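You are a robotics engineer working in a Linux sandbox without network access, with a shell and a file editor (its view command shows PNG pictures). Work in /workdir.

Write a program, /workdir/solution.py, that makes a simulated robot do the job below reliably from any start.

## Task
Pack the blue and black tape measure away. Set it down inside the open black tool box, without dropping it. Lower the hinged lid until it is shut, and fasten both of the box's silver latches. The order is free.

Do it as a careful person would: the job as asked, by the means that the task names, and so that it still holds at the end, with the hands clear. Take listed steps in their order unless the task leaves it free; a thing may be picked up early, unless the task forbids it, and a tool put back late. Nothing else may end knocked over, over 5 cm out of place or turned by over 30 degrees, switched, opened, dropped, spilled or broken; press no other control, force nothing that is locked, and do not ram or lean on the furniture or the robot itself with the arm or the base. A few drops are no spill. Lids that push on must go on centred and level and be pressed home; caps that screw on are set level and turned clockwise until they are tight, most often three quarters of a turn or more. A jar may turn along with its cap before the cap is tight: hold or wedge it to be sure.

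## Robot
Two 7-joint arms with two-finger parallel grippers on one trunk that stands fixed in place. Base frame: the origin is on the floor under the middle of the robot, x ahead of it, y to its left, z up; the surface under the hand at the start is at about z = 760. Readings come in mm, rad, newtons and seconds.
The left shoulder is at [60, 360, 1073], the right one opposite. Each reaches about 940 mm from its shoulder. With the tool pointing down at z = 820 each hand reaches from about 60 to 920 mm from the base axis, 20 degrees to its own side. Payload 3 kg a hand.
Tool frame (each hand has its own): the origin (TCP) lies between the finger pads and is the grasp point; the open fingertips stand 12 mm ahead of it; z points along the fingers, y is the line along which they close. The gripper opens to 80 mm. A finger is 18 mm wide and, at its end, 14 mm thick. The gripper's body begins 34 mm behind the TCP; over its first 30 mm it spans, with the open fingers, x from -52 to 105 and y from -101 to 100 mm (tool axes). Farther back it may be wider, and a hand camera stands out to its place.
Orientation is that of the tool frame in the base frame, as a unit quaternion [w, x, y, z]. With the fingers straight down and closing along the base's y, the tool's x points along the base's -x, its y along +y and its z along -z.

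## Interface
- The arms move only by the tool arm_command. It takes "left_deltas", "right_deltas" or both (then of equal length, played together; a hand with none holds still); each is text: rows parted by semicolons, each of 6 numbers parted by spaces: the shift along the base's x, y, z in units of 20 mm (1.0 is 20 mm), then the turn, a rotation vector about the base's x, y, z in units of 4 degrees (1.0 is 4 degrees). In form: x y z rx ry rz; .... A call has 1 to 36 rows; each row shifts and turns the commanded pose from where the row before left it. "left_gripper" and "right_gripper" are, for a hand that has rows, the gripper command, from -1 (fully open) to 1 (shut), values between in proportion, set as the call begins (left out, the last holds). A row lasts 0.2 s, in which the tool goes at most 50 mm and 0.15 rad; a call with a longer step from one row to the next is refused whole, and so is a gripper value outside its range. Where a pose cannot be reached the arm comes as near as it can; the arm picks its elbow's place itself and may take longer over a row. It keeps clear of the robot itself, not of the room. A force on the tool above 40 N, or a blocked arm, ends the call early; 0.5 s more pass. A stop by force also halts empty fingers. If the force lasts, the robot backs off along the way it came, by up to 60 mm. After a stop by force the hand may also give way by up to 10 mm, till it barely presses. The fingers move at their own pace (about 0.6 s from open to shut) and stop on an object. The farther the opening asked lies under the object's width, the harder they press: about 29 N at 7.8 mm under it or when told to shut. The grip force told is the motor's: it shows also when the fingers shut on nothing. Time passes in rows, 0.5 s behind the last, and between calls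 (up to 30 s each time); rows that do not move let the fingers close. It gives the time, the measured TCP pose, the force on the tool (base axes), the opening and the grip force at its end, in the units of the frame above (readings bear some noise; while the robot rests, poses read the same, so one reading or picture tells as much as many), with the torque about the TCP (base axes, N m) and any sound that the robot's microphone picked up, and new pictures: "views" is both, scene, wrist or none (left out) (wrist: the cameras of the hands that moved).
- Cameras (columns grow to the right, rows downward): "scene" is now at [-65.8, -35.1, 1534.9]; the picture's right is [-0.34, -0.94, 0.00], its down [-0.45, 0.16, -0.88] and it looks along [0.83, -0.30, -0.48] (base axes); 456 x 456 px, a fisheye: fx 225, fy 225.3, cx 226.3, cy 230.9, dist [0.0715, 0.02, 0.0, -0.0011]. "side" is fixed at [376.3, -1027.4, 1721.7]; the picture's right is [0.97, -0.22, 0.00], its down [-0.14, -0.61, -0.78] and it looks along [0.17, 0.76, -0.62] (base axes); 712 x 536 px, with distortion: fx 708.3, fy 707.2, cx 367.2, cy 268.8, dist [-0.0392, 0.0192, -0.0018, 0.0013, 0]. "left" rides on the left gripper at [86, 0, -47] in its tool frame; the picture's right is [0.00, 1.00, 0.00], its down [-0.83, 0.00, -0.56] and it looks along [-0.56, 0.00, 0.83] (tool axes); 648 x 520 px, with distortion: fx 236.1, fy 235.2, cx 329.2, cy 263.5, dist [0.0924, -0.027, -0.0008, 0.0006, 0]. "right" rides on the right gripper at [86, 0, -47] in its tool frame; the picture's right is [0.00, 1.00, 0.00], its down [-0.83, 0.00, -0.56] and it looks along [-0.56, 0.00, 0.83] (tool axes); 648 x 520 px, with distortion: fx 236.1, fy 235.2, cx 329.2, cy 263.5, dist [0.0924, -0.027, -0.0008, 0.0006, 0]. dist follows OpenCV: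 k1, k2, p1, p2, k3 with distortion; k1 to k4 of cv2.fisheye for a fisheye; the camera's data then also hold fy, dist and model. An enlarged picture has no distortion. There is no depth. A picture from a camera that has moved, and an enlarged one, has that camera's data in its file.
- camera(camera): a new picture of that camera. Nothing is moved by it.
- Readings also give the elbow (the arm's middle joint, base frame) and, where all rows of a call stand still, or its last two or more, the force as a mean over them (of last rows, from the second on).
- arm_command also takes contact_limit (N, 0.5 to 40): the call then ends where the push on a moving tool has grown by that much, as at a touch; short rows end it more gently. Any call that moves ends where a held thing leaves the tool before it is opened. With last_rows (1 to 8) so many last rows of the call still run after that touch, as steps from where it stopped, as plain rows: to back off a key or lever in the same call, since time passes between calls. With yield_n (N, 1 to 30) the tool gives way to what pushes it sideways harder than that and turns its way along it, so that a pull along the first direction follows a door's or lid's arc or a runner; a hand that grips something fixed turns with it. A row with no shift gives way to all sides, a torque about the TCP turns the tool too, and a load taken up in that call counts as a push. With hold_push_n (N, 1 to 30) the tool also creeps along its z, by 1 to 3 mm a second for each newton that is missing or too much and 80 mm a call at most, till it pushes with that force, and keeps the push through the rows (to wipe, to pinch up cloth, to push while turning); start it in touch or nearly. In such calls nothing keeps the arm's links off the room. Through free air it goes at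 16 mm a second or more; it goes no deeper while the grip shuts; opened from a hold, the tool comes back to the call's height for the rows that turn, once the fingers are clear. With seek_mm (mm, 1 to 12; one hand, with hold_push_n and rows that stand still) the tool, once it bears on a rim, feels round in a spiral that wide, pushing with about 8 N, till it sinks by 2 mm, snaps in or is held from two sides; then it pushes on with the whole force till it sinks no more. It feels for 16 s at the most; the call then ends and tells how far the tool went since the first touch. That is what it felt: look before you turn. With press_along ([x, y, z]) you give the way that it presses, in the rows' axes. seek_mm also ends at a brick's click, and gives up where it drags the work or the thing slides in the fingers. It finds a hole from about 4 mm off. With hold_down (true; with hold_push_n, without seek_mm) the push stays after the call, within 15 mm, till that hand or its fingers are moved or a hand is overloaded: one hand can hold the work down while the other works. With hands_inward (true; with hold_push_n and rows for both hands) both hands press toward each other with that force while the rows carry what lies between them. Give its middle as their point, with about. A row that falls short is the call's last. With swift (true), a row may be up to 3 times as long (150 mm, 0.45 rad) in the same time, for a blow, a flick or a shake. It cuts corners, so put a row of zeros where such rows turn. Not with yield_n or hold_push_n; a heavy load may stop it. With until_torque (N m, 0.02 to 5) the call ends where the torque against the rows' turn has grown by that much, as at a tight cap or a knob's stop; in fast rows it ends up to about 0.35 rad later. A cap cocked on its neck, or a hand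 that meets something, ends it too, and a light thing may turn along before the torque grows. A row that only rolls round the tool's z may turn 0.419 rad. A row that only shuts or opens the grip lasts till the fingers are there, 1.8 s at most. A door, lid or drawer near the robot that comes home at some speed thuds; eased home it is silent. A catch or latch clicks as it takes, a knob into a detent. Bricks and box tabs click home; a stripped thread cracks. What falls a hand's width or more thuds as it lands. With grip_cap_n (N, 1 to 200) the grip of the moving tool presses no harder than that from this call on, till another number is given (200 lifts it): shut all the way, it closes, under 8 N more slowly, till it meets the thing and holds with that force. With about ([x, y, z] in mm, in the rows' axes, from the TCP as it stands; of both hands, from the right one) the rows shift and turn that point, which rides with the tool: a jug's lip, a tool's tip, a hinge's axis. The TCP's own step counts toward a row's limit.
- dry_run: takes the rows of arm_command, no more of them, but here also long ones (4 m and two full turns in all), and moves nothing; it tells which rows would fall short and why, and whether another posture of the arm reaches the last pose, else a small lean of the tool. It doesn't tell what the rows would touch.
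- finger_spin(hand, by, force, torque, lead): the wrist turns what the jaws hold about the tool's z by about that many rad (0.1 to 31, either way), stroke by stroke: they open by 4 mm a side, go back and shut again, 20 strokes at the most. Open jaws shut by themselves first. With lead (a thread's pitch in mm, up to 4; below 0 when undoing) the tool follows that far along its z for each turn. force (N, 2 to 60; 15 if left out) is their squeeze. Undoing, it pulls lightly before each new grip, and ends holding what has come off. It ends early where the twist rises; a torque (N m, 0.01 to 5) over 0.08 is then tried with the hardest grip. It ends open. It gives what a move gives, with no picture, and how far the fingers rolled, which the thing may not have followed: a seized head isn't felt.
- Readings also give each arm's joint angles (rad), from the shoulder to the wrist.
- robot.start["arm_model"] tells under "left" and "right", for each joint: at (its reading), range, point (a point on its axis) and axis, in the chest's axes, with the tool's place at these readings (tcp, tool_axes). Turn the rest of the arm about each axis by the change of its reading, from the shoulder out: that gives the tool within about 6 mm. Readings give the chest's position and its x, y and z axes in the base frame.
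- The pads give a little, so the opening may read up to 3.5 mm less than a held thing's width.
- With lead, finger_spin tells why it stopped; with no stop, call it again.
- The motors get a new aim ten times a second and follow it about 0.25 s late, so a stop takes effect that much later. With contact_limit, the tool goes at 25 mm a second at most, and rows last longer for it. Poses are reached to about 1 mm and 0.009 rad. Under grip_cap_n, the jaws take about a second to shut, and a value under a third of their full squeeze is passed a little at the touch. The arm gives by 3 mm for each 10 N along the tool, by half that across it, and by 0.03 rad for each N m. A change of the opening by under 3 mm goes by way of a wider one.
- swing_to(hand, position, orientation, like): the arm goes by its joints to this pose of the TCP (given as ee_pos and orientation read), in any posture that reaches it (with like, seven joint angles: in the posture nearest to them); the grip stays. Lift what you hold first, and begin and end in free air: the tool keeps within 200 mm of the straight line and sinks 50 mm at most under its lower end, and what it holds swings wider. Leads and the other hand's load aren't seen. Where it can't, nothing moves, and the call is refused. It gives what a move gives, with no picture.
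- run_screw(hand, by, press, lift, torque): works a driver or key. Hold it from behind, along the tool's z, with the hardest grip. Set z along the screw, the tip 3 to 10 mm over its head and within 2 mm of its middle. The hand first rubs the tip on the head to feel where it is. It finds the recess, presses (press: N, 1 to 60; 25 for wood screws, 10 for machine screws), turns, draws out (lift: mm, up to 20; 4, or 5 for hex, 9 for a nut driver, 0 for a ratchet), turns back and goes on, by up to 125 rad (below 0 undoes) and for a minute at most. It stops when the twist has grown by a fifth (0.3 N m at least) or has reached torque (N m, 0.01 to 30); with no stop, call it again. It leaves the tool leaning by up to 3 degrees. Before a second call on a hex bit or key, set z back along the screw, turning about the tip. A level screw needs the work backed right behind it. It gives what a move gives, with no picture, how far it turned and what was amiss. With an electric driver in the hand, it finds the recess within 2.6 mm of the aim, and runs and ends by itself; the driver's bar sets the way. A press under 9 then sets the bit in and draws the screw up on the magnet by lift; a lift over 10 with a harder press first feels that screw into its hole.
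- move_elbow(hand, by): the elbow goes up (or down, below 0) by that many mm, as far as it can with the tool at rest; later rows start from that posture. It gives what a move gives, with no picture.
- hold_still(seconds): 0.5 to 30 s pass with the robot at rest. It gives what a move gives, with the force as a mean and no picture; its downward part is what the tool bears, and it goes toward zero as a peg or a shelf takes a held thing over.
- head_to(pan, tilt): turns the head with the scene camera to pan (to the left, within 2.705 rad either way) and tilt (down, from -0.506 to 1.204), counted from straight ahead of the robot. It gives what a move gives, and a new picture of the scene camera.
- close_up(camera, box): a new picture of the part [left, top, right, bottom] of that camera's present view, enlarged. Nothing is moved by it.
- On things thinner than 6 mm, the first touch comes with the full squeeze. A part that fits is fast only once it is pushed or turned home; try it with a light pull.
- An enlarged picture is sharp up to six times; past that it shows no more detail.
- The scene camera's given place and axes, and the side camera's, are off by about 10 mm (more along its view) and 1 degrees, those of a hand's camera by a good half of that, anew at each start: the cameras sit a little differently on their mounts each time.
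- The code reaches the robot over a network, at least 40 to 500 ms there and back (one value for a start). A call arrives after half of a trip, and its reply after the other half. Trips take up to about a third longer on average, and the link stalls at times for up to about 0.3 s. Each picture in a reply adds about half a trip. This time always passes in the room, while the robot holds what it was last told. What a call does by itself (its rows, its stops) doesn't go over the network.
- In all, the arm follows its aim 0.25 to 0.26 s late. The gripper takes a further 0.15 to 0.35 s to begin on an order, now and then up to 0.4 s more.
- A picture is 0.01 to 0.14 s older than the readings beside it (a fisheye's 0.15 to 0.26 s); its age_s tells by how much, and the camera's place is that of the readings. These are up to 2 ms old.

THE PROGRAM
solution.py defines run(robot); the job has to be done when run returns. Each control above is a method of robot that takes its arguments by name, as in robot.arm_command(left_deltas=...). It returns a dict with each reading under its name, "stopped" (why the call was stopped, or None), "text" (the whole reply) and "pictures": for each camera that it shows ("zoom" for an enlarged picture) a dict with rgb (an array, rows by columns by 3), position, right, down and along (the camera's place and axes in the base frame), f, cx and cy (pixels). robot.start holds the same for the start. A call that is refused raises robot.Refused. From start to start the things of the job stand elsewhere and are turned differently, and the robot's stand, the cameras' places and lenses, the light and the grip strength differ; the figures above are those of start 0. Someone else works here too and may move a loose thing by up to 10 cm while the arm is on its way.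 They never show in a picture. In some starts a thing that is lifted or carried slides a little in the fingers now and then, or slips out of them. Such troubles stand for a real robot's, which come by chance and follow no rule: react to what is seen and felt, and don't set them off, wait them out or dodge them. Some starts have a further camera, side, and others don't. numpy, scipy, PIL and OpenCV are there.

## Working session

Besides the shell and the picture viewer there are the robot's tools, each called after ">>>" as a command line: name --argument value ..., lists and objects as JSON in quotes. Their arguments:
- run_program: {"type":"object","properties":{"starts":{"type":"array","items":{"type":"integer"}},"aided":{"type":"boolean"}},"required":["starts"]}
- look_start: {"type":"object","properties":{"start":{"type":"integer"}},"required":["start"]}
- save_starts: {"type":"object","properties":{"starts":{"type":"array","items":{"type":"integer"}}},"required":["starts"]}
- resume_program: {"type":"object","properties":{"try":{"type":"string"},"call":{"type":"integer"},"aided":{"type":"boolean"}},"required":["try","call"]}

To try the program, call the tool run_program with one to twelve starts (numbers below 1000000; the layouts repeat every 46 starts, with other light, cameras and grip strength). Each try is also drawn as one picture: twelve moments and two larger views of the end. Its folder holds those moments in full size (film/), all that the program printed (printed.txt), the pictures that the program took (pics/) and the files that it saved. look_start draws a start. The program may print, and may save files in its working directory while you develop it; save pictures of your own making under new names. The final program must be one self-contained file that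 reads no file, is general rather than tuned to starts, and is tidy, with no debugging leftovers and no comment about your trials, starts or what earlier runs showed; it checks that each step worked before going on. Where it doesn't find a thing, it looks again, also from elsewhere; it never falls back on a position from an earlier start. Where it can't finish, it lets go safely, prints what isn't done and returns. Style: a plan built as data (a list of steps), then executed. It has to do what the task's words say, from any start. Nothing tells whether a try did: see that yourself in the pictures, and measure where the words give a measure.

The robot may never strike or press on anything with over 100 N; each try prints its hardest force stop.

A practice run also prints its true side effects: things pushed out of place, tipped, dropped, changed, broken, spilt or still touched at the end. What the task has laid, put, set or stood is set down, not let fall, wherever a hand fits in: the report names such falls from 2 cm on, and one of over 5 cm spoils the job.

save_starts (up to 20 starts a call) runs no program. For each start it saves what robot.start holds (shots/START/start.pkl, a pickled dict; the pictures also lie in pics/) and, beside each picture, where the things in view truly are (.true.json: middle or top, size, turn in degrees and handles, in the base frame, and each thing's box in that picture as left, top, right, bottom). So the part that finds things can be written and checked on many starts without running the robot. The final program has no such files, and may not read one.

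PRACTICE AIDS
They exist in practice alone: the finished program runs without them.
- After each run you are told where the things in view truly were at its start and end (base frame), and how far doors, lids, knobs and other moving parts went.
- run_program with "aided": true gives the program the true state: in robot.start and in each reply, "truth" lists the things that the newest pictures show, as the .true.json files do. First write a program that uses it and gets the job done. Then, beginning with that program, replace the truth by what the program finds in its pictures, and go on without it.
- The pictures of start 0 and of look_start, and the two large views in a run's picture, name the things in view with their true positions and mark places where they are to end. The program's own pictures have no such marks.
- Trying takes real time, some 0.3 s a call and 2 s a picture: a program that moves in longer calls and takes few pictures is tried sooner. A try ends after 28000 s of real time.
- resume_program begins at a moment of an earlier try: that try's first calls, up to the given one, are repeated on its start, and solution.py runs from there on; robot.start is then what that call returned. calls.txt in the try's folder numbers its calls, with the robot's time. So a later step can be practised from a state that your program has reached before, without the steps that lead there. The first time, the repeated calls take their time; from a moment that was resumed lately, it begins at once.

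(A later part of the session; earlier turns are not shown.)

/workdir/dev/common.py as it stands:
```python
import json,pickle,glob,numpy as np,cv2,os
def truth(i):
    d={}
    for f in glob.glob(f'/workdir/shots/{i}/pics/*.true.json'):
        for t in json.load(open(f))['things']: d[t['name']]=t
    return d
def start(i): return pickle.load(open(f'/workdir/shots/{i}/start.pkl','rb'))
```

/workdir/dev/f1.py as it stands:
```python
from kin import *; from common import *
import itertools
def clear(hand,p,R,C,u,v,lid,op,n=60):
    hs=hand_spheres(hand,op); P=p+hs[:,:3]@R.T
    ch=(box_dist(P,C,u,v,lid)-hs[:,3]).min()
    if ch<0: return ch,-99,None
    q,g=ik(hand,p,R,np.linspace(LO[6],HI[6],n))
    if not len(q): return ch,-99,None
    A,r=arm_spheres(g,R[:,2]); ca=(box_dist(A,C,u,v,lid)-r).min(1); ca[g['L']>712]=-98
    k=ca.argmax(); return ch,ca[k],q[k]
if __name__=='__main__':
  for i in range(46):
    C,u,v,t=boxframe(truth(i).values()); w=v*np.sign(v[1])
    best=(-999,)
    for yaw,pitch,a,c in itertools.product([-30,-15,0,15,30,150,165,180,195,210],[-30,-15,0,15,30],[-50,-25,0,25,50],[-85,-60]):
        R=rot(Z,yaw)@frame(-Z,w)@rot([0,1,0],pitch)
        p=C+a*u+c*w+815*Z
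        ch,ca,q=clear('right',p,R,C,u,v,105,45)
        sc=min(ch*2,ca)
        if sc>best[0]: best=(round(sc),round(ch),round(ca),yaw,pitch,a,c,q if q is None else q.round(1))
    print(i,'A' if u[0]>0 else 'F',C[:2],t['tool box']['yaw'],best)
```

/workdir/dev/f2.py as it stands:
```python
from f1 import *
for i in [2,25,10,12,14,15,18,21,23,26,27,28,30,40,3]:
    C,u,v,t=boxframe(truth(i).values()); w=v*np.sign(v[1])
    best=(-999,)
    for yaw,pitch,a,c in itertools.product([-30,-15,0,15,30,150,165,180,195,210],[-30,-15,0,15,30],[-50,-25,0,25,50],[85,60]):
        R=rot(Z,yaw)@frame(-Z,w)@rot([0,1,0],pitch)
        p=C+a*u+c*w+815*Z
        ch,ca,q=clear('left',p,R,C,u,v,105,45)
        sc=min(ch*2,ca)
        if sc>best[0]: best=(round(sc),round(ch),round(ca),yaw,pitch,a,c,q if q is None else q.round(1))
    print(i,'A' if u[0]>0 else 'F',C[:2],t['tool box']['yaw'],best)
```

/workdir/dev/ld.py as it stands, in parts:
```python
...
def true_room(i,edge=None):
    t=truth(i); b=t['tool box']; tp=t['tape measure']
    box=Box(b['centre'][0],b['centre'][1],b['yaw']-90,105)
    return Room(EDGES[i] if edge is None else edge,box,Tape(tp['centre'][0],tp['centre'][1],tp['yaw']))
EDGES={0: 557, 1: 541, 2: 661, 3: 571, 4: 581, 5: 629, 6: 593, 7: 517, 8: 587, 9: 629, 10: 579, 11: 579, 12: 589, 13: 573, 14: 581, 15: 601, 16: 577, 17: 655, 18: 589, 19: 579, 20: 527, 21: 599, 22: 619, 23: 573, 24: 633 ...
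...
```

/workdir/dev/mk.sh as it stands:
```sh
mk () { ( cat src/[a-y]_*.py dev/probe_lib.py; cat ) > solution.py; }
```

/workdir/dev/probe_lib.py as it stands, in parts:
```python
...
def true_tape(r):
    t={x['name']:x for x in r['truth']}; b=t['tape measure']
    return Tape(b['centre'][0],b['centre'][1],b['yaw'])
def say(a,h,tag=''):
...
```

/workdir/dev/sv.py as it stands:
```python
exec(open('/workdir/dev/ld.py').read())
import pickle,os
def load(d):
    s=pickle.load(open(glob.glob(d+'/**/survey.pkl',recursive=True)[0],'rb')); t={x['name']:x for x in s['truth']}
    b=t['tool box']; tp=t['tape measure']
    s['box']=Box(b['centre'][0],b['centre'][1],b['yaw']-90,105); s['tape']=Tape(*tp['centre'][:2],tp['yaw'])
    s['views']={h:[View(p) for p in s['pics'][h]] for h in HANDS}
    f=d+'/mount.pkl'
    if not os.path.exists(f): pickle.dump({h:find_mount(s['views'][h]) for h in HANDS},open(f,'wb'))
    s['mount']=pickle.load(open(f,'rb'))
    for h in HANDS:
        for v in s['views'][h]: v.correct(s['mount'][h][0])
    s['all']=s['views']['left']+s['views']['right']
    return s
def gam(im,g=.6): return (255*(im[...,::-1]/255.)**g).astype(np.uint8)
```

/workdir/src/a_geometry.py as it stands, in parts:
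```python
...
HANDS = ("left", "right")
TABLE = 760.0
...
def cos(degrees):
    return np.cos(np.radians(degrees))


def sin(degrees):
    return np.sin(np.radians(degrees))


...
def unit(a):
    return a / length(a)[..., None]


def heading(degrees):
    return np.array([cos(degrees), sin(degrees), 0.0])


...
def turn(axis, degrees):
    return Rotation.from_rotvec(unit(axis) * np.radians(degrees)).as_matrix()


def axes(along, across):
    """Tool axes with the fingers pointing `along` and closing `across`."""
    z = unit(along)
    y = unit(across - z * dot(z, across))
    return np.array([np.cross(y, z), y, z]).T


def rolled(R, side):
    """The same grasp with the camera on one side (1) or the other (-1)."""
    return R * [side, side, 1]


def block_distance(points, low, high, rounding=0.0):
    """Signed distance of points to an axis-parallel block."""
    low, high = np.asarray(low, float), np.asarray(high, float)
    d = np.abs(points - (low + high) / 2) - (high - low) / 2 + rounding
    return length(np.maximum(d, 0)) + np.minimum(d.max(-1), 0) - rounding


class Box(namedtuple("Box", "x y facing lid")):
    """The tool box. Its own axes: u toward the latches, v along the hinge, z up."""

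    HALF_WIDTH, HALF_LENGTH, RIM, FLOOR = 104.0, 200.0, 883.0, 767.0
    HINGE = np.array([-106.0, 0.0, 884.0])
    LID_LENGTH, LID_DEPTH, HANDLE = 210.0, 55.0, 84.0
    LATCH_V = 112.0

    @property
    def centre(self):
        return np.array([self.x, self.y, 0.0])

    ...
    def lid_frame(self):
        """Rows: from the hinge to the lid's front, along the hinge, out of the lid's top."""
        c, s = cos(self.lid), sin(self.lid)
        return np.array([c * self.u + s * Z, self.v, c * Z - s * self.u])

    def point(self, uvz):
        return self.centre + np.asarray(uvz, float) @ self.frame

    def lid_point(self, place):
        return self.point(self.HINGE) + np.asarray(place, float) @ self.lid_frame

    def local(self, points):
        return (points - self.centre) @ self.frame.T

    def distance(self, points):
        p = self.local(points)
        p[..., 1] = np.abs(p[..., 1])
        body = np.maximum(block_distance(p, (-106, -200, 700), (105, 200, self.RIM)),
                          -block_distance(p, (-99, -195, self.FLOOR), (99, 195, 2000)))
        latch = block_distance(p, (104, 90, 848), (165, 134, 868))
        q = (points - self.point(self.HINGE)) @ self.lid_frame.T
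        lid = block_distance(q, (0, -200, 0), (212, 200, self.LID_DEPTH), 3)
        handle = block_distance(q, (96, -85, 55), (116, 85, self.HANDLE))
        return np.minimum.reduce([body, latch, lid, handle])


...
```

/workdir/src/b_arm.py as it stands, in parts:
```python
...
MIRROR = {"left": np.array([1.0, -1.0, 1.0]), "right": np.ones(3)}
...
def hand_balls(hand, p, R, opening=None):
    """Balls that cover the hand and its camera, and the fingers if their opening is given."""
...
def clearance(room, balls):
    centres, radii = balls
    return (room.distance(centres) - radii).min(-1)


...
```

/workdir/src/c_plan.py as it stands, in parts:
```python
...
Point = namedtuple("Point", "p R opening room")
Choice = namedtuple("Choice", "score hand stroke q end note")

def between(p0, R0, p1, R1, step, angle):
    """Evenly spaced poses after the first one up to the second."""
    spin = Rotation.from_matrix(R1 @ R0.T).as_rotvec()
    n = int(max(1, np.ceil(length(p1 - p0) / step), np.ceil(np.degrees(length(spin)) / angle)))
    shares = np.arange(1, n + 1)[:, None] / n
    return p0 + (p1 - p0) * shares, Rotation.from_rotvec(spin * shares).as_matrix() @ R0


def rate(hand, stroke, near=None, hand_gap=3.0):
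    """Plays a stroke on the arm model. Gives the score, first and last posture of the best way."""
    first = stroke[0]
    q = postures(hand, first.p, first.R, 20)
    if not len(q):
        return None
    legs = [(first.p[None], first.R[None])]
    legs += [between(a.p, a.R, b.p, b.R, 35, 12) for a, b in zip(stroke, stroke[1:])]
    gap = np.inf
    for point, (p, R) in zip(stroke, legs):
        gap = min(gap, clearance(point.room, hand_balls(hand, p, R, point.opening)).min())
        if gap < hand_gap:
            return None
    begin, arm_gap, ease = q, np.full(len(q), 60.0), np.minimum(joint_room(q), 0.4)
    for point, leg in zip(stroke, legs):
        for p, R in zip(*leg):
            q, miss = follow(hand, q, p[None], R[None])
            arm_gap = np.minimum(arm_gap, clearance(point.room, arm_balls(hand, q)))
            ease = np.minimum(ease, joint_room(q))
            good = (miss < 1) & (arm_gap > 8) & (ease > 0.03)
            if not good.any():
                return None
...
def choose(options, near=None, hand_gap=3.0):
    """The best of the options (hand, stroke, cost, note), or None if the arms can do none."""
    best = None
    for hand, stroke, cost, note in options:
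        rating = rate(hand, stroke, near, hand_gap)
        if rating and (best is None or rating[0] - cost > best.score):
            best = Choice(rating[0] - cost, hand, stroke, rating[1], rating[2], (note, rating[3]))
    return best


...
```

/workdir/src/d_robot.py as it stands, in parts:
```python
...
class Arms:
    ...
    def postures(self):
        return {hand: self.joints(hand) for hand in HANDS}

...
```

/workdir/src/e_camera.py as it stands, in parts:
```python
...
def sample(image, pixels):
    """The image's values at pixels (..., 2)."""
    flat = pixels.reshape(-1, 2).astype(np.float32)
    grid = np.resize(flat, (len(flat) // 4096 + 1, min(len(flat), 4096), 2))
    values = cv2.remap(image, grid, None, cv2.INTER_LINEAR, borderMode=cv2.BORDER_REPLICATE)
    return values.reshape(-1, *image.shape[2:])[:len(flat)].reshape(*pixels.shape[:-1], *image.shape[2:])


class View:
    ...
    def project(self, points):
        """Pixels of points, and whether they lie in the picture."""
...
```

```bash
cd /workdir; for r in 011_start20 014_start21; do echo "## $r"; sed -n '/^def run/,$p' runs/$r/solution.py; cut -c1-200 runs/$r/printed.txt | tail -22; done
```

```text
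## 011_start20
def run(robot):
    b=Bot(robot)
    C,u,v,t=boxframe([dict(name='tool box',centre=[614,155,821],yaw=-82)])
    P=lambda a,c,z:C+a*u+c*v+z*Z
    h='right'
    for c in (112,-112):
        R=frame(-u*cd(55)-Z*sd(55),-v)
        tip=R@np.array([-9,0,12])
        swing(b,h,P(200,c,1000),R)
        b.go(h,[(P(200,c,840)-tip,R),(P(150,c,840)-tip,R),(P(150,c,880)-tip,R),(P(140,c,895)-tip,R)],grip=1,views='wrist',step=15)
        for a in ([134,131,128,126,124,122,120,118,116] if c>0 else [120]):
            r=b.go(h,[(P(a,c,(897 if c>0 else 905))-tip,R)]*4,step=2,views='wrist'); print(a,state(r),r[h+'_mean force'])
        r=b.go(h,[(P(170,c,900)-tip,R),(P(200,c,1000),R)],views='wrist'); print(state(r))
right t 38.6 p [489.   24.4 901.9] err [0.3 0.1 0.2] 0.7 F [-0.8, 0.4, 0.1] open 0.0 q [1.597, 0.405, -0.918, 2.358, -0.85, 0.044, 1.496] stop None None
128 box=[621.0, 158.0, 821.0]/-81.0/0 lid=-0.0 L=90.0 R=21.4 tape=[753.0, -268.0, 793.0]/59.0/1  [0.03, 0.27, -0.11]
right t 40.1 p [490.   24.3 902. ] err [-0.7 -0.3  0.3] 0.2 F [-0.1, 0.0, -1.0] open 0.0 q [1.616, 0.417, -0.937, 2.354, -0.855, 0.042, 1.517] stop None None
126 box=[621.0, 158.0, 821.0]/-81.0/0 lid=-0.0 L=90.0 R=19.9 tape=[753.0, -268.0, 793.0]/59.0/1  [0.26, -0.05, 0.07]
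right t 41.8 p [492.3  24.7 902.1] err [-0.4 -0.1  0.4] 0.2 F [-0.9, 0.3, 0.6] open 0.0 q [1.604, 0.419, -0.929, 2.349, -0.85, 0.042, 1.508] stop None None
124 box=[621.0, 158.0, 821.0]/-81.0/0 lid=-0.0 L=90.0 R=16.9 tape=[753.0, -268.0, 793.0]/59.0/1  [-0.49, -0.04, -0.21]
right t 43.5 p [494.7  24.8 901.8] err [ 0.  -0.3  0.1] 0.5 F [-1.0, 0.2, -0.8] open 0.0 q [1.569, 0.408, -0.892, 2.342, -0.833, 0.063, 1.477] stop None None
122 box=[621.0, 158.0, 821.0]/-81.0/0 lid=-0.0 L=90.0 R=13.7 tape=[753.0, -268.0, 793.0]/59.0/1  [0.11, 0.1, -0.07]
right t 45.1 p [496.8  25.7 901.5] err [ 0.2  0.3 -0.2] 0.4 F [0.7, 0.2, 0.4] open 0.0 q [1.559, 0.414, -0.885, 2.337, -0.827, 0.052, 1.475] stop None None
120 box=[621.0, 158.0, 821.0]/-81.0/0 lid=-0.0 L=90.0 R=10.5 tape=[753.0, -268.0, 793.0]/59.0/1  [0.13, 0.39, 0.16]
right t 46.6 p [499.3  25.8 900.8] err [ 0.7  0.1 -0.9] 0.2 F [0.1, -0.1, -0.6] open 0.0 q [1.567, 0.429, -0.899, 2.332, -0.834, 0.04, 1.487] stop None None
118 box=[621.0, 158.0, 821.0]/-81.0/0 lid=-0.0 L=90.0 R=0.1 tape=[753.0, -268.0, 793.0]/59.0/1 click [0.13, -0.06, 0.26]
right t 48.1 p [500.8  25.5 902.1] err [ 0.2 -0.5  0.4] 0.2 F [0.2, 0.1, -0.6] open 0.0 q [1.562, 0.426, -0.895, 2.33, -0.833, 0.044, 1.482] stop None None
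116 box=[621.0, 158.0, 821.0]/-81.0/0 lid=-0.0 L=90.0 R=0.1 tape=[753.0, -268.0, 793.0]/59.0/1  [-0.18, 0.16, -0.13]
right t 49.8 p [ 429.4   16.9 1000.2] err [-2.1  0.6  0.2] 0.2 F [-0.7, 0.3, -1.4] open 0.0 q [2.004, -0.195, -1.171, 2.452, -1.196, 0.578, 1.641] stop None None
box=[621.0, 158.0, 821.0]/-81.0/0 lid=-0.0 L=90.0 R=0.1 tape=[753.0, -268.0, 793.0]/59.0/1 
swing right 2.8 want [ 1.13  0.37  0.    1.85 -0.81  0.73  1.56] got [1.124, 0.374, 0.005, 1.852, -0.817, 0.728, 1.56] err [-0.1 -0.3  0.5] None
right t 57.2 p [446.2 244.4 899. ] err [ 0.5 -0.  -0.7] 0.5 F [-0.6, 0.5, -0.4] open 0.0 q [1.079, 0.606, -0.033, 1.752, -0.906, 0.578, 1.642] stop None None
right t 60.8 p [464.7 246.4 909.2] err [-0.8 -0.8 -0.5] 0.3 F [0.6, 0.4, -0.1] open 0.0 q [1.058, 0.616, -0.033, 1.712, -0.89, 0.586, 1.599] stop None None
120 box=[623.0, 158.0, 821.0]/-82.0/0 lid=-0.0 L=9.4 R=0.0 tape=[753.0, -268.0, 793.0]/59.0/1  [0.01, -0.01, -0.16]
right t 62.5 p [ 399.3  238.6 1000.3] err [-1.1  0.5  0.3] 0.5 F [0.1, -0.5, -1.0] open 0.0 q [1.114, 0.375, 0.023, 1.845, -0.817, 0.744, 1.567] stop None None
box=[623.0, 158.0, 821.0]/-82.0/0 lid=-0.0 L=9.4 R=0.0 tape=[753.0, -268.0, 793.0]/59.0/1 
## 014_start21
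def run(robot):
    b=Bot(robot); C,u,v,t=boxframe(robot.start['truth']); h='right'
    def pp(C,u,v,z,tilt=20): return C-198*v+Z*z, frame(-Z*cd(tilt)+u*sd(tilt),v)
    p,R=pp(C,u,v,930)
    swing(b,h,p,R)
    b.go(h,[pp(C,u,v,872)],contact_limit=8)
    b.go(h,[pp(C,u,v,872)],grip=1)
    C=C-170*v
    b.go(h,[pp(C,u,v,872)],step=20,views='scene'); print(state(b.last),b.last[h+'_ft_torque'])
    for a in (10,20,30,40):
        Q=rot(Z,-a)
        b.go(h,[pp(C,Q@u,Q@v,872)],step=10,turn=3,views='scene'); print(a,state(b.last),b.last[h+'_ft_torque'])
    p,R=b.pose(h)
    b.go(h,[(p,R)],grip=-1)
    b.go(h,[(p+Z*70,R)],views='scene')
    C,u,v,t=boxframe(b.last['truth']); print(state(b.last))
    def wp(C,u,v,th,z):
        y=u*cd(th)+v*sd(th)
        return C-198*v+10*u+Z*z, frame(-Z,-y)
    b.go(h,[wp(C,u,v,35,940)])
    b.go(h,[wp(C,u,v,35,874)],contact_limit=8)
    b.go(h,[wp(C,u,v,12,874)],turn=3,views='scene'); print(state(b.last),b.last[h+'_ft_torque'])
    C1=np.array([735,50,0]); N=6; y0=t['tool box']['yaw']; A=y0+30
    for k in range(1,N+1):
        ps=[]
        for f in np.linspace(k-1,k,5)[1:]/N:
            Q=rot(Z,-A*f); ps.append(wp(C+(C1-C)*f,Q@u,Q@v,10,874))
        b.go(h,ps,step=10,turn=3,views='scene'); print('   want',(C+(C1-C)*f).round(),y0-A*f,state(b.last),b.last[h+'_ft_torque'])
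    b.go(h,[wp(C1,Q@u,Q@v,35,874),wp(C1,Q@u,Q@v,35,960)],views='scene'); print(state(b.last))
40 box=[678.0, 264.0, 821.0]/114.0/0 lid=105.0 L=90.0 R=90.0 tape=[745.0, -411.0, 793.0]/77.0/1  [-0.01, -0.01, -0.03]
right t 15.5 p [630.3 -83.8 870.8] err [ 0.2 -0.3  0.4] 0.4 F [0.0, -0.3, 0.0] open 80.1 q [0.738, 0.501, -0.257, 1.984, -0.367, 0.578, 1.499] stop None None
right t 16.5 p [629.9 -83.6 940.5] err [-0.2 -0.1  0.1] 0.2 F [-0.8, -0.1, -0.8] open 80.1 q [0.74, 0.37, -0.25, 1.979, -0.354, 0.707, 1.442] stop None None
box=[678.0, 264.0, 821.0]/114.0/0 lid=105.0 L=90.0 R=90.0 tape=[745.0, -411.0, 793.0]/77.0/1 
right t 19.7 p [690.1  -6.1 940.1] err [-77.6 -93.3   0.1] 95.6 F [-1.8, -2.3, 1.2] open 80.1 q [1.288, 1.7, -1.89, 1.237, 1.546, 1.782, 2.072] stop None None
right t 20.5 p [690.1  -6.2 940.1] err [-77.6 -93.4  66.1] 95.6 F [-2.1, -2.2, 1.0] open 80.1 q [1.288, 1.7, -1.888, 1.237, 1.546, 1.782, 2.07] stop None None
right t 22.0 p [690.1  -6.2 940. ] err [-77.6 -93.4  66. ] 118.3 F [-2.2, -3.3, 1.7] open 80.1 q [1.286, 1.7, -1.888, 1.237, 1.546, 1.784, 2.07] stop None None
box=[749.0, 328.0, 821.0]/137.0/0 lid=94.6 L=90.0 R=90.0 tape=[745.0, -411.0, 793.0]/77.0/1  [0.25, -0.18, 0.09]
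right t 23.6 p [690.1  -6.2 940. ] err [ -7.4 -36.5  66. ] 144.0 F [-1.8, -2.4, 1.0] open 80.1 q [1.286, 1.7, -1.888, 1.236, 1.546, 1.784, 2.07] stop None None
   want [688. 228.   0.] 90.0 box=[749.0, 328.0, 821.0]/137.0/0 lid=94.6 L=90.0 R=90.0 tape=[745.0, -411.0, 793.0]/77.0/1  [0.22, -0.21, 0.09]
right t 25.2 p [689.8  -6.8 939.8] err [ 64.2 -14.5  65.8] 167.9 F [-2.5, -2.6, 1.3] open 80.1 q [1.281, 1.723, -1.92, 1.239, 1.578, 1.805, 2.068] stop None None
   want [697. 193.   0.] 66.0 box=[749.0, 328.0, 821.0]/137.0/0 lid=95.0 L=90.0 R=90.0 tape=[745.0, -411.0, 793.0]/77.0/1  [0.24, -0.17, 0.15]
right t 26.9 p [689.8  -6.8 939.8] err [123.8 -23.9  65.8] 168.3 F [-3.2, -1.9, 0.9] open 80.1 q [1.281, 1.723, -1.92, 1.239, 1.578, 1.805, 2.068] stop None None
   want [706. 157.   0.] 42.0 box=[749.0, 328.0, 821.0]/137.0/0 lid=95.0 L=90.0 R=90.0 tape=[745.0, -411.0, 793.0]/77.0/1  [0.24, -0.15, 0.11]
right t 40.7 p [528.3  53.4 874.6] err [-2.5  2.8  0.6] 0.3 F [0.7, -0.7, 0.1] open 80.1 q [1.799, 1.197, -1.344, 1.84, 1.253, 1.264, -0.438] stop None None
   want [716. 121.   0.] 18.0 box=[749.0, 328.0, 821.0]/137.0/0 lid=105.0 L=90.0 R=90.0 tape=[745.0, -411.0, 793.0]/77.0/1  [-0.01, -0.02, 0.0]
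right t 43.5 p [528.2  95.4 873.2] err [ 0.7 -1.  -0.8] 0.4 F [0.3, -0.1, 1.0] open 80.1 q [1.777, 1.258, -1.351, 1.716, 1.278, 1.314, 0.065] stop None None
   want [726.  86.   0.] -6.0 box=[749.0, 328.0, 821.0]/137.0/0 lid=105.0 L=90.0 R=90.0 tape=[745.0, -411.0, 793.0]/77.0/1  [-0.01, 0.01, -0.02]
right t 46.1 p [556.8 141.3 874.5] err [-1.7  1.   0.5] 1.1 F [-3.9, -1.7, 0.1] open 80.1 q [1.651, 1.316, -1.339, 1.48, 1.295, 1.354, 0.567] stop None None
   want [735.  50.   0.] -30.0 box=[780.0, 340.0, 821.0]/137.0/0 lid=104.1 L=90.0 R=90.0 tape=[745.0, -411.0, 793.0]/77.0/1  [0.24, -0.48, 0.36]
right t 48.1 p [559.4 139.6 960.4] err [ 0.9 -0.7  0.4] 1.0 F [-1.0, 0.3, -0.1] open 80.1 q [1.627, 1.21, -1.41, 1.41, 1.18, 1.492, 0.185] stop None None
box=[780.0, 340.0, 821.0]/137.0/0 lid=105.0 L=90.0 R=90.0 tape=[745.0, -411.0, 793.0]/77.0/1 
```

```bash
cd /workdir; for r in 019_start28; do echo "## $r"; sed -n '/^def run/,$p' runs/$r/solution.py; cut -c1-190 runs/$r/printed.txt | tail -32; done; sed -n 1,8p runs/018_start28/printed.txt | cut -c1-200; grep -n "def \|class " dev/f1.py dev/f2.py
```

```text
## 019_start28
def run(robot):
    a=Arms(robot); box=Box(737,204,0,7); h='right'; out=-box.v
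    def tip():
        p,R=a.pose(h); return box.local(p+12*R[:,2]-40*R[:,1]*np.sign(R[2,1]))
    print(tip())
    def go(d,**k):
        p,R=a.aim[h]; a.move(h,[(p+d,R)]*3,step=1,views='wrist',**k); say(a,h,str(tip())); print('      ',a.reading.get(h+'_mean force'))
    for k in range(4): go(out*2.5)
    for k in range(8): go(out*.7-Z*2)
    go(out*20)
[  73.37 -186.96  901.44]
[  73.46 -188.76  900.22] t 35.5 err [ 0.1  0.5 -1.2] 0.3 F [0.4, 0.4, -3.3] T [0.09, 0.04, 0.0] open 79.9  box=[737.0, 204.0, 821.0]/90.0/0 lid=6.4 L=90.0 R=90.0 tape=[783.0, -402.0, 793.0]
       [0.57, 0.56, -2.82]
[  73.46 -191.03  900.92] t 37.5 err [ 0.1  0.8 -0.5] 0.2 F [0.7, 1.2, -2.2] T [0.05, 0.03, 0.05] open 79.9  box=[737.0, 204.0, 821.0]/90.0/0 lid=6.4 L=90.0 R=90.0 tape=[783.0, -402.0, 793.0
       [0.17, 0.37, -3.18]
[  73.48 -193.64  900.43] t 39.6 err [ 0.1  0.7 -1. ] 0.2 F [0.4, 0.2, -3.6] T [0.0, 0.08, -0.01] open 79.9  box=[737.0, 204.0, 821.0]/90.0/0 lid=5.9 L=90.0 R=90.0 tape=[783.0, -402.0, 793.0
       [0.47, 0.39, -3.14]
[  73.28 -196.14  900.43] t 41.6 err [-0.1  0.7 -1. ] 0.2 F [-0.6, 0.1, -3.3] T [0.02, 0.03, 0.0] open 79.9  box=[737.0, 204.0, 821.0]/90.0/0 lid=5.6 L=90.0 R=90.0 tape=[783.0, -402.0, 793.0
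       [0.01, 0.11, -3.37]
[  72.78 -196.94  898.73] t 43.6 err [-0.6  0.6 -0.7] 0.2 F [0.7, 0.0, -3.5] T [-0.05, 0.02, -0.03] open 79.9  box=[737.0, 204.0, 821.0]/90.0/0 lid=5.0 L=90.0 R=90.0 tape=[783.0, -402.0, 793
       [0.13, 0.06, -2.96]
[  73.51 -197.78  896.52] t 45.7 err [ 0.2  0.5 -0.9] 0.2 F [-0.9, -0.1, -3.2] T [-0.01, 0.08, 0.0] open 79.9  box=[737.0, 204.0, 821.0]/90.0/0 lid=4.3 L=90.0 R=90.0 tape=[783.0, -402.0, 793
       [-0.66, 0.1, -3.13]
[  73.67 -199.16  895.04] t 47.7 err [ 0.3 -0.1 -0.4] 0.0 F [0.1, -2.5, -3.5] T [-0.04, 0.06, -0.02] open 79.9  box=[737.0, 204.0, 821.0]/90.0/0 lid=3.6 L=90.0 R=90.0 tape=[783.0, -402.0, 79
       [0.01, -0.99, -3.02]
[  73.27 -199.26  892.14] t 49.7 err [-0.1  0.5 -1.3] 0.0 F [-0.3, -0.7, -3.7] T [-0.04, 0.06, 0.0] open 79.9  box=[737.0, 204.0, 821.0]/90.0/0 lid=2.7 L=90.0 R=90.0 tape=[783.0, -402.0, 793
       [0.15, -0.83, -3.18]
[  72.77 -199.76  890.44] t 51.7 err [-0.6  0.7 -1. ] 0.0 F [0.9, -0.4, -3.8] T [-0.01, 0.06, 0.0] open 79.9  box=[737.0, 204.0, 821.0]/90.0/0 lid=2.1 L=90.0 R=90.0 tape=[783.0, -402.0, 793.
       [-0.21, -1.26, -3.4]
[  72.33 -200.25  889.04] t 53.7 err [-1.1  0.9 -0.4] 0.1 F [0.4, -1.0, 0.2] T [0.01, 0.01, -0.01] open 79.9  box=[737.0, 204.0, 821.0]/90.0/0 lid=-0.0 L=90.0 R=90.0 tape=[783.0, -402.0, 793
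       [-0.07, -0.13, -0.3]
[  73.13 -200.45  886.74] t 55.7 err [-0.3  1.4 -0.7] 0.1 F [-0.3, 0.1, -0.5] T [0.02, -0.01, -0.03] open 79.9  box=[737.0, 204.0, 821.0]/90.0/0 lid=-0.0 L=90.0 R=90.0 tape=[783.0, -402.0, 7
       [-0.3, 0.15, -0.1]
[  72.33 -201.25  884.44] t 57.8 err [-1.1  1.3 -1. ] 0.1 F [-0.5, 0.0, -0.1] T [0.0, 0.01, -0.03] open 79.9  box=[737.0, 204.0, 821.0]/90.0/0 lid=-0.0 L=90.0 R=90.0 tape=[783.0, -402.0, 793
       [0.24, 0.33, -0.07]
[  72.93 -221.55  884.14] t 63.2 err [-0.5  1.  -1.3] 0.1 F [-0.6, 0.7, 0.0] T [0.04, 0.01, 0.0] open 79.9  box=[737.0, 204.0, 821.0]/90.0/0 lid=-0.0 L=90.0 R=90.0 tape=[783.0, -402.0, 793.0
       [0.11, -0.2, -0.06]
right (((180, -200), 0, 0, 1, 0), (13, 60, np.float64(0.36))) [-0.98  0.95  1.46  2.24  1.19  0.62 -2.67]
entry t 24.7 err [-0.4  0.3 -0.7] 0.4 F [-0.1, 0.7, -0.4] T [0.0, 0.01, 0.02] open 79.9  box=[737.0, 204.0, 821.0]/90.0/0 lid=105.0 L=90.0 R=90.0 tape=[783.0, -402.0, 793.0]/-15.0/1 
in t 27.1 err [ 0.1 -0.6 -0.6] 0.2 F [-0.3, -0.9, -1.1] T [0.01, 0.02, -0.01] open 79.9  box=[737.0, 204.0, 821.0]/90.0/0 lid=105.0 L=90.0 R=90.0 tape=[783.0, -402.0, 793.0]/-15.0/1 
mid t 30.8 err [-0.3  2.1 -0.9] 0.3 F [0.4, 0.0, 1.0] T [-0.01, 0.05, -0.01] open 79.9  box=[737.0, 204.0, 821.0]/90.0/0 lid=64.9 L=90.0 R=90.0 tape=[783.0, -402.0, 793.0]/-15.0/1 
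low t 35.3 err [ 0.2 -0.6 -0.3] 0.3 F [0.4, -0.2, -3.6] T [0.07, -0.03, 0.04] open 79.9  box=[737.0, 204.0, 821.0]/90.0/0 lid=6.7 L=90.0 R=90.0 tape=[783.0, -402.0, 793.0]/-15.0/1 
wedge t 37.5 err [0. 0. 0.] 0.0 F [1.1, 3.7, 5.6] T [0.14, -0.02, 0.02] open 78.2  box=[737.0, 204.0, 821.0]/90.0/0 lid=5.3 L=90.0 R=90.0 tape=[783.0, -402.0, 793.0]/-15.0/1 
   tip [  73.71 -188.25  895.62]
wedge t 39.7 err [0. 0. 0.] 0.0 F [1.3, 6.0, 4.4] T [0.26, 0.02, -0.02] open 78.3  box=[737.0, 203.0, 821.0]/90.0/0 lid=5.3 L=90.0 R=90.0 tape=[783.0, -402.0, 793.0]/-15.0/1 
dev/f1.py:3:def clear(hand,p,R,C,u,v,lid,op,n=60):
```

```bash
cd /workdir; cat > /tmp/a.py <<'E'
exec(open('/workdir/dev/sv.py').read())
S=[load('runs/021_start%d'%n) for n in (49,53,62,67,71,81)]
def hits(a,b,lo,hi):
    d=b-a; d=np.where(np.abs(d)<1e-9,1e-9,d); t0=(np.array(lo)-a)/d; t1=(np.array(hi)-a)/d
    return np.minimum(np.maximum(t0,t1).min(-1),1)>np.maximum(np.minimum(t0,t1).max(-1),0)
def vis(b,P,eye,inner):
    p=b.local(P); e=b.local(eye); L=lambda x:(x-b.point(b.HINGE))@b.lid_frame.T
    lid=hits(L(P),L(eye),(8,-192,6),(202,192,48))
    if inner:
        c=p+(e-p)*((883-p[:,2:])/(e[2]-p[:,2:])); return ~lid&(np.abs(c[:,0])<92)&(np.abs(c[:,1])<188)
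    return ~lid&~hits(p,e,(-84,-178,764),(84,178,876))
def scan(name,f,A,B,inner=False):
    acc=np.zeros((len(A),len(B))); cnt=0
    for s in S:
        for v in s['all']:
            if not hasattr(v,'lg'): v.lg=cv2.GaussianBlur(np.log(v.grey.astype(np.float32)+10),(0,0),.6)
            for sg in (1,-1):
                P0=f(s['box'],A[len(A)//2],B[len(B)//2],sg); ok=vis(s['box'],P0,v.eye,inner)&v.project(P0)[1]
                if ok.sum()<5: continue
                cnt+=1
                for i,a in enumerate(A):
                    for j,b in enumerate(B):
                        px,_=v.project(f(s['box'],a,b,sg)); t=unit(np.gradient(px,axis=0)); n=t[:,::-1]*[1,-1]
                        g=(sample(v.lg,px+.6*n)-sample(v.lg,px-.6*n))[ok]
                        acc[i,j]+=np.tanh(np.abs(g)/.15).mean()
    i,j=np.unravel_index(acc.argmax(),acc.shape); print(name,A[i],B[j],round(acc.max()/cnt,2),round(np.median(acc)/cnt,2),cnt)
lv=np.linspace(-160,160,20); lu=np.linspace(-70,70,12); le=np.linspace(30,180,12); r=lambda a,b:np.arange(a,b+1,2.)
c=lambda *x:np.stack(np.broadcast_arrays(*x),-1)
scan('rim front u,z',lambda b,a,z,s:b.point(c(a,lv,z)),r(94,110),r(875,891))
scan('rim end v,z',lambda b,a,z,s:b.point(c(lu,a*s,z)),r(190,206),r(875,891))
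scan('floor u,z',lambda b,a,z,s:b.point(c(a*s,lv,z)),r(82,102),r(757,777),True)
scan('floor v,z',lambda b,a,z,s:b.point(c(lu,a*s,z)),r(176,198),r(757,777),True)
scan('base u,z',lambda b,a,z,s:b.point(c(a*s,lv,z)),r(88,106),r(760,760))
scan('base v,z',lambda b,a,z,s:b.point(c(lu,a*s,z)),r(180,202),r(760,760))
scan('lid rim side v,n',lambda b,a,n,s:b.lid_point(c(le,a*s,n)),r(192,206),r(-8,8))
scan('lid top side v,n',lambda b,a,n,s:b.lid_point(c(le,a*s,n)),r(186,202),r(42,60))
scan('lid rim front e,n',lambda b,a,n,s:b.lid_point(c(a,lv,n)),r(202,216),r(-8,8))
scan('lid top front e,n',lambda b,a,n,s:b.lid_point(c(a,lv,n)),r(196,214),r(42,60))
scan('latch tip u,z',lambda b,a,z,s:b.point(c(a,s*np.linspace(96,128,8),z)),r(156,174),r(846,862))
scan('latch outer v,z',lambda b,a,z,s:b.point(c(np.linspace(122,158,8),s*a,z)),r(126,140),r(846,862))
scan('latch inner v,z',lambda b,a,z,s:b.point(c(np.linspace(122,158,8),s*a,z)),r(84,98),r(846,862))
E
time python3 /tmp/a.py
```

```text
rim front u,z 102.0 877.0 0.89 0.59 116
rim end v,z 198.0 879.0 0.84 0.46 101
floor u,z 92.0 767.0 0.95 0.43 77
floor v,z 188.0 769.0 0.93 0.39 59
base u,z 92.0 760.0 0.63 0.55 41
base v,z 192.0 760.0 0.65 0.46 47
lid rim side v,n 196.0 0.0 0.74 0.48 73
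lid top side v,n 190.0 54.0 0.73 0.47 44
lid rim front e,n 208.0 -2.0 0.67 0.43 74
lid top front e,n 200.0 54.0 0.53 0.31 64
latch tip u,z 168.0 852.0 0.82 0.49 99
latch outer v,z 130.0 854.0 0.8 0.46 102
latch inner v,z 94.0 854.0 0.81 0.45 103
real	0m39.524s
user	0m37.597s
sys	0m1.378s
```

```bash
cd /workdir; python3 - <<'E'
import re
s=open('src/a_geometry.py').read()
i=s.index('    def distance(self, points):\n        p = self.local(points)')
s=s[:i]+'''    def holds(self, tape):
        u, v, _ = self.local(tape.centre)
        return abs(u) < self.HALF_WIDTH and abs(v) < self.HALF_LENGTH

    def distance(self, points):
        p = self.local(points)
        q = (points - self.point(self.HINGE)) @ self.lid_frame.T
        p[..., 1], q[..., 1] = np.abs(p[..., 1]), np.abs(q[..., 1])
        taper = np.clip(p[..., 2] - self.FLOOR, 0, 120) / 17
        hollow = block_distance(p, (-92, -188, self.FLOOR), (92, 188, 2000)) - taper
        body = np.maximum(block_distance(p, (-106, -200, 700), (104, 200, self.RIM)), -hollow)
        latch = block_distance(p, (102, 90, 846), (169, 134, 868))
        lid = block_distance(q, (0, -200, 0), (211, 200, self.LID_DEPTH), 3)
        keeper = block_distance(q, (208, 90, 0), (222, 134, 28))
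        handle = block_distance(q, (96, -85, 55), (116, 85, self.HANDLE))
        return np.minimum.reduce([body, latch, lid, keeper, handle])


class Tape(namedtuple("Tape", "x y yaw flat floor")):
    """The tape measure. It stands upright, or lies flat on one face, at the height `floor`."""

    @property
    def size(self):
        return np.array([72.0, 67.0, 32.0] if self.flat else [72.0, 32.0, 67.0])

    @property
    def centre(self):
        return np.array([self.x, self.y, self.floor + self.size[2] / 2])

    def distance(self, points):
        return block_distance((points - self.centre) @ turn(Z, self.yaw), -self.size / 2, self.size / 2, 12)


class Room(namedtuple("Room", "edge box tape")):
    """What the arms keep clear of; `edge` is the x of the bench's front edge.

    As long as the box is not found, all the space that it could take up is kept clear of.
    """

    # The bench, and the equipment at its back and its ends: depth from the edge, span of y, height.
    FIXTURES = [(0, -2000, 2000, 0), (300, -2000, 2000, 28), (375, -2000, 2000, 260), (270, -2000, -480, 110),
                (0, 620, 2000, 60), (285, 600, 2000, 260), (0, 820, 2000, 300)]

    def with_box(self, **changes):
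        return self._replace(box=self.box._replace(**changes))

    def distance(self, points):
        parts = [block_distance(points, (self.edge + depth, right, 0), (2000, left, TABLE + height))
                 for depth, right, left, height in self.FIXTURES]
        parts.append(block_distance(points, (-400, -200, 0), (230, 200, 1700)))
        if self.box:
            parts.append(self.box.distance(points))
        else:
            parts.append(block_distance(points, (330, -2000, 0), (2000, 2000, TABLE + 340)))
        if self.tape:
            parts.append(self.tape.distance(points))
        return np.minimum.reduce(parts)


'''
s=s.replace('''    HALF_WIDTH, HALF_LENGTH, RIM, FLOOR = 104.0, 200.0, 883.0, 767.0''','''    HALF_WIDTH, HALF_LENGTH, RIM, FLOOR = 102.0, 198.0, 883.0, 767.0''')
open('src/a_geometry.py','w').write(s)
s=open('dev/ld.py').read()
s=s.replace("Room(EDGES[i] if edge is None else edge,box,Tape(tp['centre'][0],tp['centre'][1],tp['yaw']))","Room(EDGES[i]-8 if edge is None else edge,box,Tape(tp['centre'][0],tp['centre'][1],tp['yaw'],False,TABLE))")
open('dev/ld.py','w').write(s)
s=open('dev/sv.py').read().replace("tp['yaw'])","tp['yaw'],False,TABLE)"); open('dev/sv.py','w').write(s)
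s=open('dev/probe_lib.py').read().replace("b['centre'][1],b['yaw'])","b['centre'][1],b['yaw'],b['tilt']>45,TABLE)"); open('dev/probe_lib.py','w').write(s)
E
cat > src/f_strokes.py <<'E'
# ---------------------------------------------------------------- strokes with the tape measure

# `endwise`: the fingers close along the tape measure's length; `pitch`: the hand's lean in degrees.
Grasp = namedtuple("Grasp", "endwise pitch side")
GRASPS = [Grasp(*values) for values in product((False, True), (0, 15, 30, 45, 60), (1, -1))]


def held_width(tape, grasp):
    return 66.0 if tape.flat or grasp.endwise else 32.0


def grasp_pose(tape, grasp):
    yaw = tape.yaw + 90 * grasp.endwise
    along = heading(yaw) * sin(grasp.pitch) - Z * cos(grasp.pitch)
    back = 8 if held_width(tape, grasp) < 40 else 4
    return tape.centre - back * along, rolled(axes(along, heading(yaw + 90)), grasp.side)


def pick_options(room, hand, grasp, tape):
    """Strokes: in sight of the tape measure, near it, at it, lifted."""
    bare, width = room._replace(tape=None), held_width(tape, grasp)
    for flip in (0, 180):
        p, R = grasp_pose(tape._replace(yaw=tape.yaw + flip), grasp)
        stroke = [Point(p - 75 * R[:, 2] + 15 * Z, R, 80, room._replace(tape=tape)),
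                  Point(p - 45 * R[:, 2], R, 80, bare), Point(p, R, 80, bare), Point(p + 110 * Z, R, width, bare)]
        yield hand, stroke, width / 2 + grasp.pitch / 10, grasp


def set_down_options(room, hand, grasp, tapes):
    """Strokes: above the place, near it, at it."""
    bare = room._replace(tape=None)
    for tape in tapes:
        p, R = grasp_pose(tape, grasp)
        width = held_width(tape, grasp)
        lift = 155 if room.box.holds(tape) else 90
        yield hand, [Point(p + lift * Z, R, width, bare), Point(p + 25 * Z, R, width, bare),
                     Point(p, R, min(width + 24, 80), bare)], 0, tape


def places_in_box(box, hand, grasp, tape):
    own_end = np.sign(box.v[1]) * MIRROR[hand][1] * -1
    for yaw, u, v in product((-45, -30, -15, 0, 15, 30, 45), (-45, -20, 0, 20, 45), (85, 60, 25, -30, -75)):
        x, y, _ = box.point((u, v * own_end, 0))
        for flip in (0, 180):
            yield Tape(x, y, box.facing + yaw + flip - 90 * grasp.endwise, tape.flat, box.FLOOR)


def places_on_bench(room, tape):
    for depth, gap, yaw in product((60, 110), (280, 330), range(0, 360, 30)):
        y = room.box.y + gap * np.sign(tape.y - room.box.y)
        yield Tape(room.edge + depth, y, yaw, tape.flat, TABLE)


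def plan_packing(room, near):
    """A stroke that picks the tape measure up and one that sets it down.

    Where no hand can take it into the box, it is set down where the other hand can.
    """
    tape = room.tape
    picks = [choose(pick_options(room, hand, grasp, tape), near) for hand in HANDS for grasp in GRASPS]
    picks = sorted(filter(None, picks), key=lambda pick: -pick.score)
    into_box = {}

    def best_into_box(hand, grasp):
        if (hand, grasp) not in into_box:
            places = places_in_box(room.box, hand, grasp, tape)
            into_box[hand, grasp] = choose(set_down_options(room, hand, grasp, places))
        return into_box[hand, grasp]

    def best_pair(pairs):
        pairs = [pair for pair in pairs if all(pair)]
        return max(pairs, key=lambda pair: sum(choice.score for choice in pair), default=None)

    direct = best_pair((pick, best_into_box(pick.hand, pick.note)) for pick in picks[:14])
    if direct or not picks:
        return direct
    other = "left" if picks[0].hand == "right" else "right"
    grasps = [grasp for grasp in GRASPS if grasp.endwise <= tape.flat and best_into_box(other, grasp)]
    handovers = []
    for place in places_on_bench(room, tape):
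        onward = best_pair((choose(pick_options(room, other, grasp, place)), best_into_box(other, grasp))
                           for grasp in grasps)
        if onward:
            handovers.append((onward[0].score + onward[1].score, place))
    for _, place in sorted(handovers, reverse=True):
        both_ways = [place, place._replace(yaw=place.yaw + 180)]
        relay = best_pair((pick, choose(set_down_options(room, pick.hand, pick.note, both_ways)))
                          for pick in picks if pick.hand != other)
        if relay:
            return relay
    return None
E
python3 - <<'E'
s=open('/workdir/src/c_plan.py').read()
s=s.replace('''    first = stroke[0]
    q = postures(hand, first.p, first.R, 20)
    if not len(q):
        return None
    legs = [(first.p[None], first.R[None])]
    legs += [between(a.p, a.R, b.p, b.R, 35, 12) for a, b in zip(stroke, stroke[1:])]
    gap = np.inf
    for point, (p, R) in zip(stroke, legs):
        gap = min(gap, clearance(point.room, hand_balls(hand, p, R, point.opening)).min())
        if gap < hand_gap:
            return None
''','''    first, last = stroke[0], stroke[-1]
    if clearance(last.room, hand_balls(hand, last.p, last.R, last.opening)) < hand_gap:
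        return None
    q = postures(hand, first.p, first.R, 20)
    if not len(q):
        return None
    gap, legs = np.inf, []
    for before, point in zip([first] + stroke, stroke):
        legs.append(between(before.p, before.R, point.p, point.R, 35, 12))
        gap = min(gap, clearance(point.room, hand_balls(hand, *legs[-1], point.opening)).min())
        if gap < hand_gap:
            return None
''')
s=s.replace("rating[2], (note, rating[3]))","rating[2], note, rating[3])").replace('"score hand stroke q end note"','"score hand stroke q end note dbg"')
open('/workdir/src/c_plan.py','w').write(s)
E
cat > /tmp/a.py <<'E'
exec(open('/workdir/dev/ld.py').read())
for i in map(int,sys.argv[1:]):
    t=time.time(); room=true_room(i); o=[]
    for k in range(3):
        pl=plan_packing(room,None)
        if not pl: o.append('NONE'); break
        a,b=pl; ins=room.box.holds(b.note)
        o.append(f"{a.hand[0]} {tuple(map(int,a.note))} {a.score:.0f}{tuple(map(float,a.dbg))} -> {'BOX' if ins else 'bench'} {room.box.local(b.note.centre)[:2].round()} {b.score:.0f}{tuple(map(float,b.dbg))}")
        if ins: break
        room=room._replace(tape=b.note)
    print(i,'A' if abs(room.box.facing)<90 else 'F',' | '.join(o),round(time.time()-t),'s',flush=True)
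E
export OMP_NUM_THREADS=1 OPENBLAS_NUM_THREADS=1; (python3 /tmp/a.py $(seq 0 2 45) > /tmp/o1 &  python3 /tmp/a.py $(seq 1 2 45) > /tmp/o2; wait); sort -n /tmp/o1 /tmp/o2 | sed 's/\.0,/,/g'
```

```text
0 F r (0, 15, -1) 144(29, 60, 0.4) -> BOX [ 0. 85.] 141(12, 56, 0.4) 17 s
1 A r (0, 30, 1) 136(26, 60, 0.32) -> BOX [-45. -25.] 129(18, 18, 0.4) 20 s
2 F l (1, 0, 1) 71(19, 21, 0.08) -> BOX [ -0. -85.] 153(15, 60, 0.4) 10 s
3 A r (0, 30, 1) 100(5, 60, 0.31) -> BOX [-45. -60.] 109(13, 9, 0.4) 5 s
4 F r (0, 15, -1) 144(29, 60, 0.4) -> BOX [ 0. 85.] 141(12, 60, 0.4) 17 s
5 F r (0, 15, 1) 127(15, 60, 0.31) -> BOX [45. 60.] 153(17, 59, 0.4) 14 s
6 F r (0, 15, 1) 144(29, 60, 0.4) -> BOX [45. 60.] 155(17, 60, 0.4) 32 s
7 A r (0, 30, 1) 142(26, 60, 0.4) -> BOX [-45. -25.] 136(18, 27, 0.4) 23 s
8 F r (0, 15, -1) 144(29, 60, 0.4) -> BOX [ 0. 85.] 131(12, 60, 0.3) 12 s
9 F r (0, 0, -1) 146(30, 60, 0.4) -> BOX [ 0. 85.] 147(16, 60, 0.35) 19 s
10 A NONE 26 s
11 F r (0, 15, 1) 144(29, 60, 0.4) -> BOX [45. 60.] 154(17, 60, 0.4) 28 s
12 A NONE 23 s
13 F r (0, 0, 1) 145(30, 60, 0.4) -> BOX [-0. 85.] 151(16, 60, 0.4) 24 s
14 A NONE 25 s
15 A NONE 26 s
16 F r (1, 15, 1) 126(23, 60, 0.4) -> BOX [45. 60.] 149(16, 60, 0.4) 18 s
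17 F r (1, 15, 1) 121(26, 60, 0.32) -> BOX [45. 60.] 151(15, 60, 0.4) 8 s
18 A r (0, 45, -1) 141(28, 60, 0.4) -> BOX [-45. -25.] 81(4, 15, 0.25) 16 s
19 F r (0, 0, 1) 146(30, 60, 0.4) -> BOX [-0. 85.] 150(16, 60, 0.4) 22 s
20 F r (0, 15, 1) 144(20, 60, 0.4) -> BOX [45. 60.] 152(17, 60, 0.4) 27 s
21 A r (0, 0, -1) 146(30, 60, 0.4) -> bench [-108. -328.] 160(30, 60, 0.4) | r (0, 0, 1) 144(30, 60, 0.4) -> bench [-108. -328.] 160(30, 60, 0.4) | r (0, 0, -1) 144(30, 60, 0.4) -> bench [-108. -328.] 160(30, 60, 0.4) 75 s
22 F r (0, 15, -1) 144(29, 60, 0.4) -> BOX [ 0. 85.] 143(12, 60, 0.4) 16 s
23 A NONE 27 s
24 F r (0, 30, -1) 142(29, 60, 0.4) -> BOX [-20.  60.] 86(5, 20, 0.18) 5 s
25 F l (0, 45, -1) 125(28, 49, 0.37) -> BOX [-45. -25.] 109(4, 29, 0.4) 9 s
26 A NONE 27 s
27 A r (0, 45, -1) 139(28, 60, 0.4) -> BOX [-45. -25.] 97(4, 28, 0.27) 14 s
28 A r (0, 0, 1) 146(30, 60, 0.4) -> bench [-104. -330.] 160(30, 60, 0.4) | r (0, 0, 1) 144(30, 60, 0.4) -> bench [-104. -330.] 160(30, 60, 0.4) | r (0, 0, 1) 144(30, 60, 0.4) -> bench [-104. -330.] 160(30, 60, 0.4) 76 s
29 A r (0, 30, 1) 141(26, 60, 0.4) -> BOX [-45. -25.] 122(18, 11, 0.4) 23 s
30 A r (0, 0, 1) 146(30, 60, 0.4) -> bench [ -90. -325.] 160(27, 60, 0.4) | r (0, 0, 1) 144(27, 60, 0.4) -> bench [ -90. -325.] 160(27, 60, 0.4) | r (0, 0, 1) 144(27, 60, 0.4) -> bench [ -90. -325.] 160(27, 60, 0.4) 78 s
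31 A r (0, 45, -1) 120(11, 60, 0.4) -> BOX [-45. -25.] 74(4, 8, 0.27) 16 s
32 F r (0, 15, 1) 144(29, 60, 0.4) -> BOX [-20.  85.] 124(7, 46, 0.4) 11 s
33 A r (0, 30, 1) 132(26, 60, 0.31) -> BOX [-45. -60.] 122(15, 24, 0.36) 9 s
34 F r (0, 15, 1) 113(7, 60, 0.4) -> BOX [45. 60.] 154(17, 60, 0.4) 5 s
35 F r (1, 15, 1) 117(15, 60, 0.4) -> BOX [45. 60.] 152(16, 60, 0.4) 6 s
36 F r (0, 0, 1) 146(30, 60, 0.4) -> BOX [-0. 85.] 143(16, 60, 0.36) 18 s
37 F r (0, 15, -1) 144(28, 60, 0.4) -> BOX [ 0. 85.] 139(12, 55, 0.38) 12 s
38 A r (0, 30, 1) 141(26, 60, 0.4) -> BOX [-45. -60.] 116(13, 15, 0.4) 20 s
39 F NONE 0 s
40 A NONE 25 s
41 A r (0, 30, 1) 142(26, 60, 0.4) -> BOX [-45. -60.] 142(15, 50, 0.4) 17 s
42 F r (0, 15, 1) 144(29, 60, 0.4) -> BOX [-20.  60.] 137(11, 50, 0.4) 17 s
43 F r (0, 0, 1) 136(15, 60, 0.4) -> BOX [ 0. 85.] 151(16, 60, 0.4) 20 s
44 A r (0, 30, 1) 136(26, 60, 0.4) -> BOX [-45. -25.] 139(18, 30, 0.4) 12 s
45 F r (1, 15, 1) 127(26, 60, 0.4) -> BOX [45. 60.] 152(16, 60, 0.4) 26 s
```

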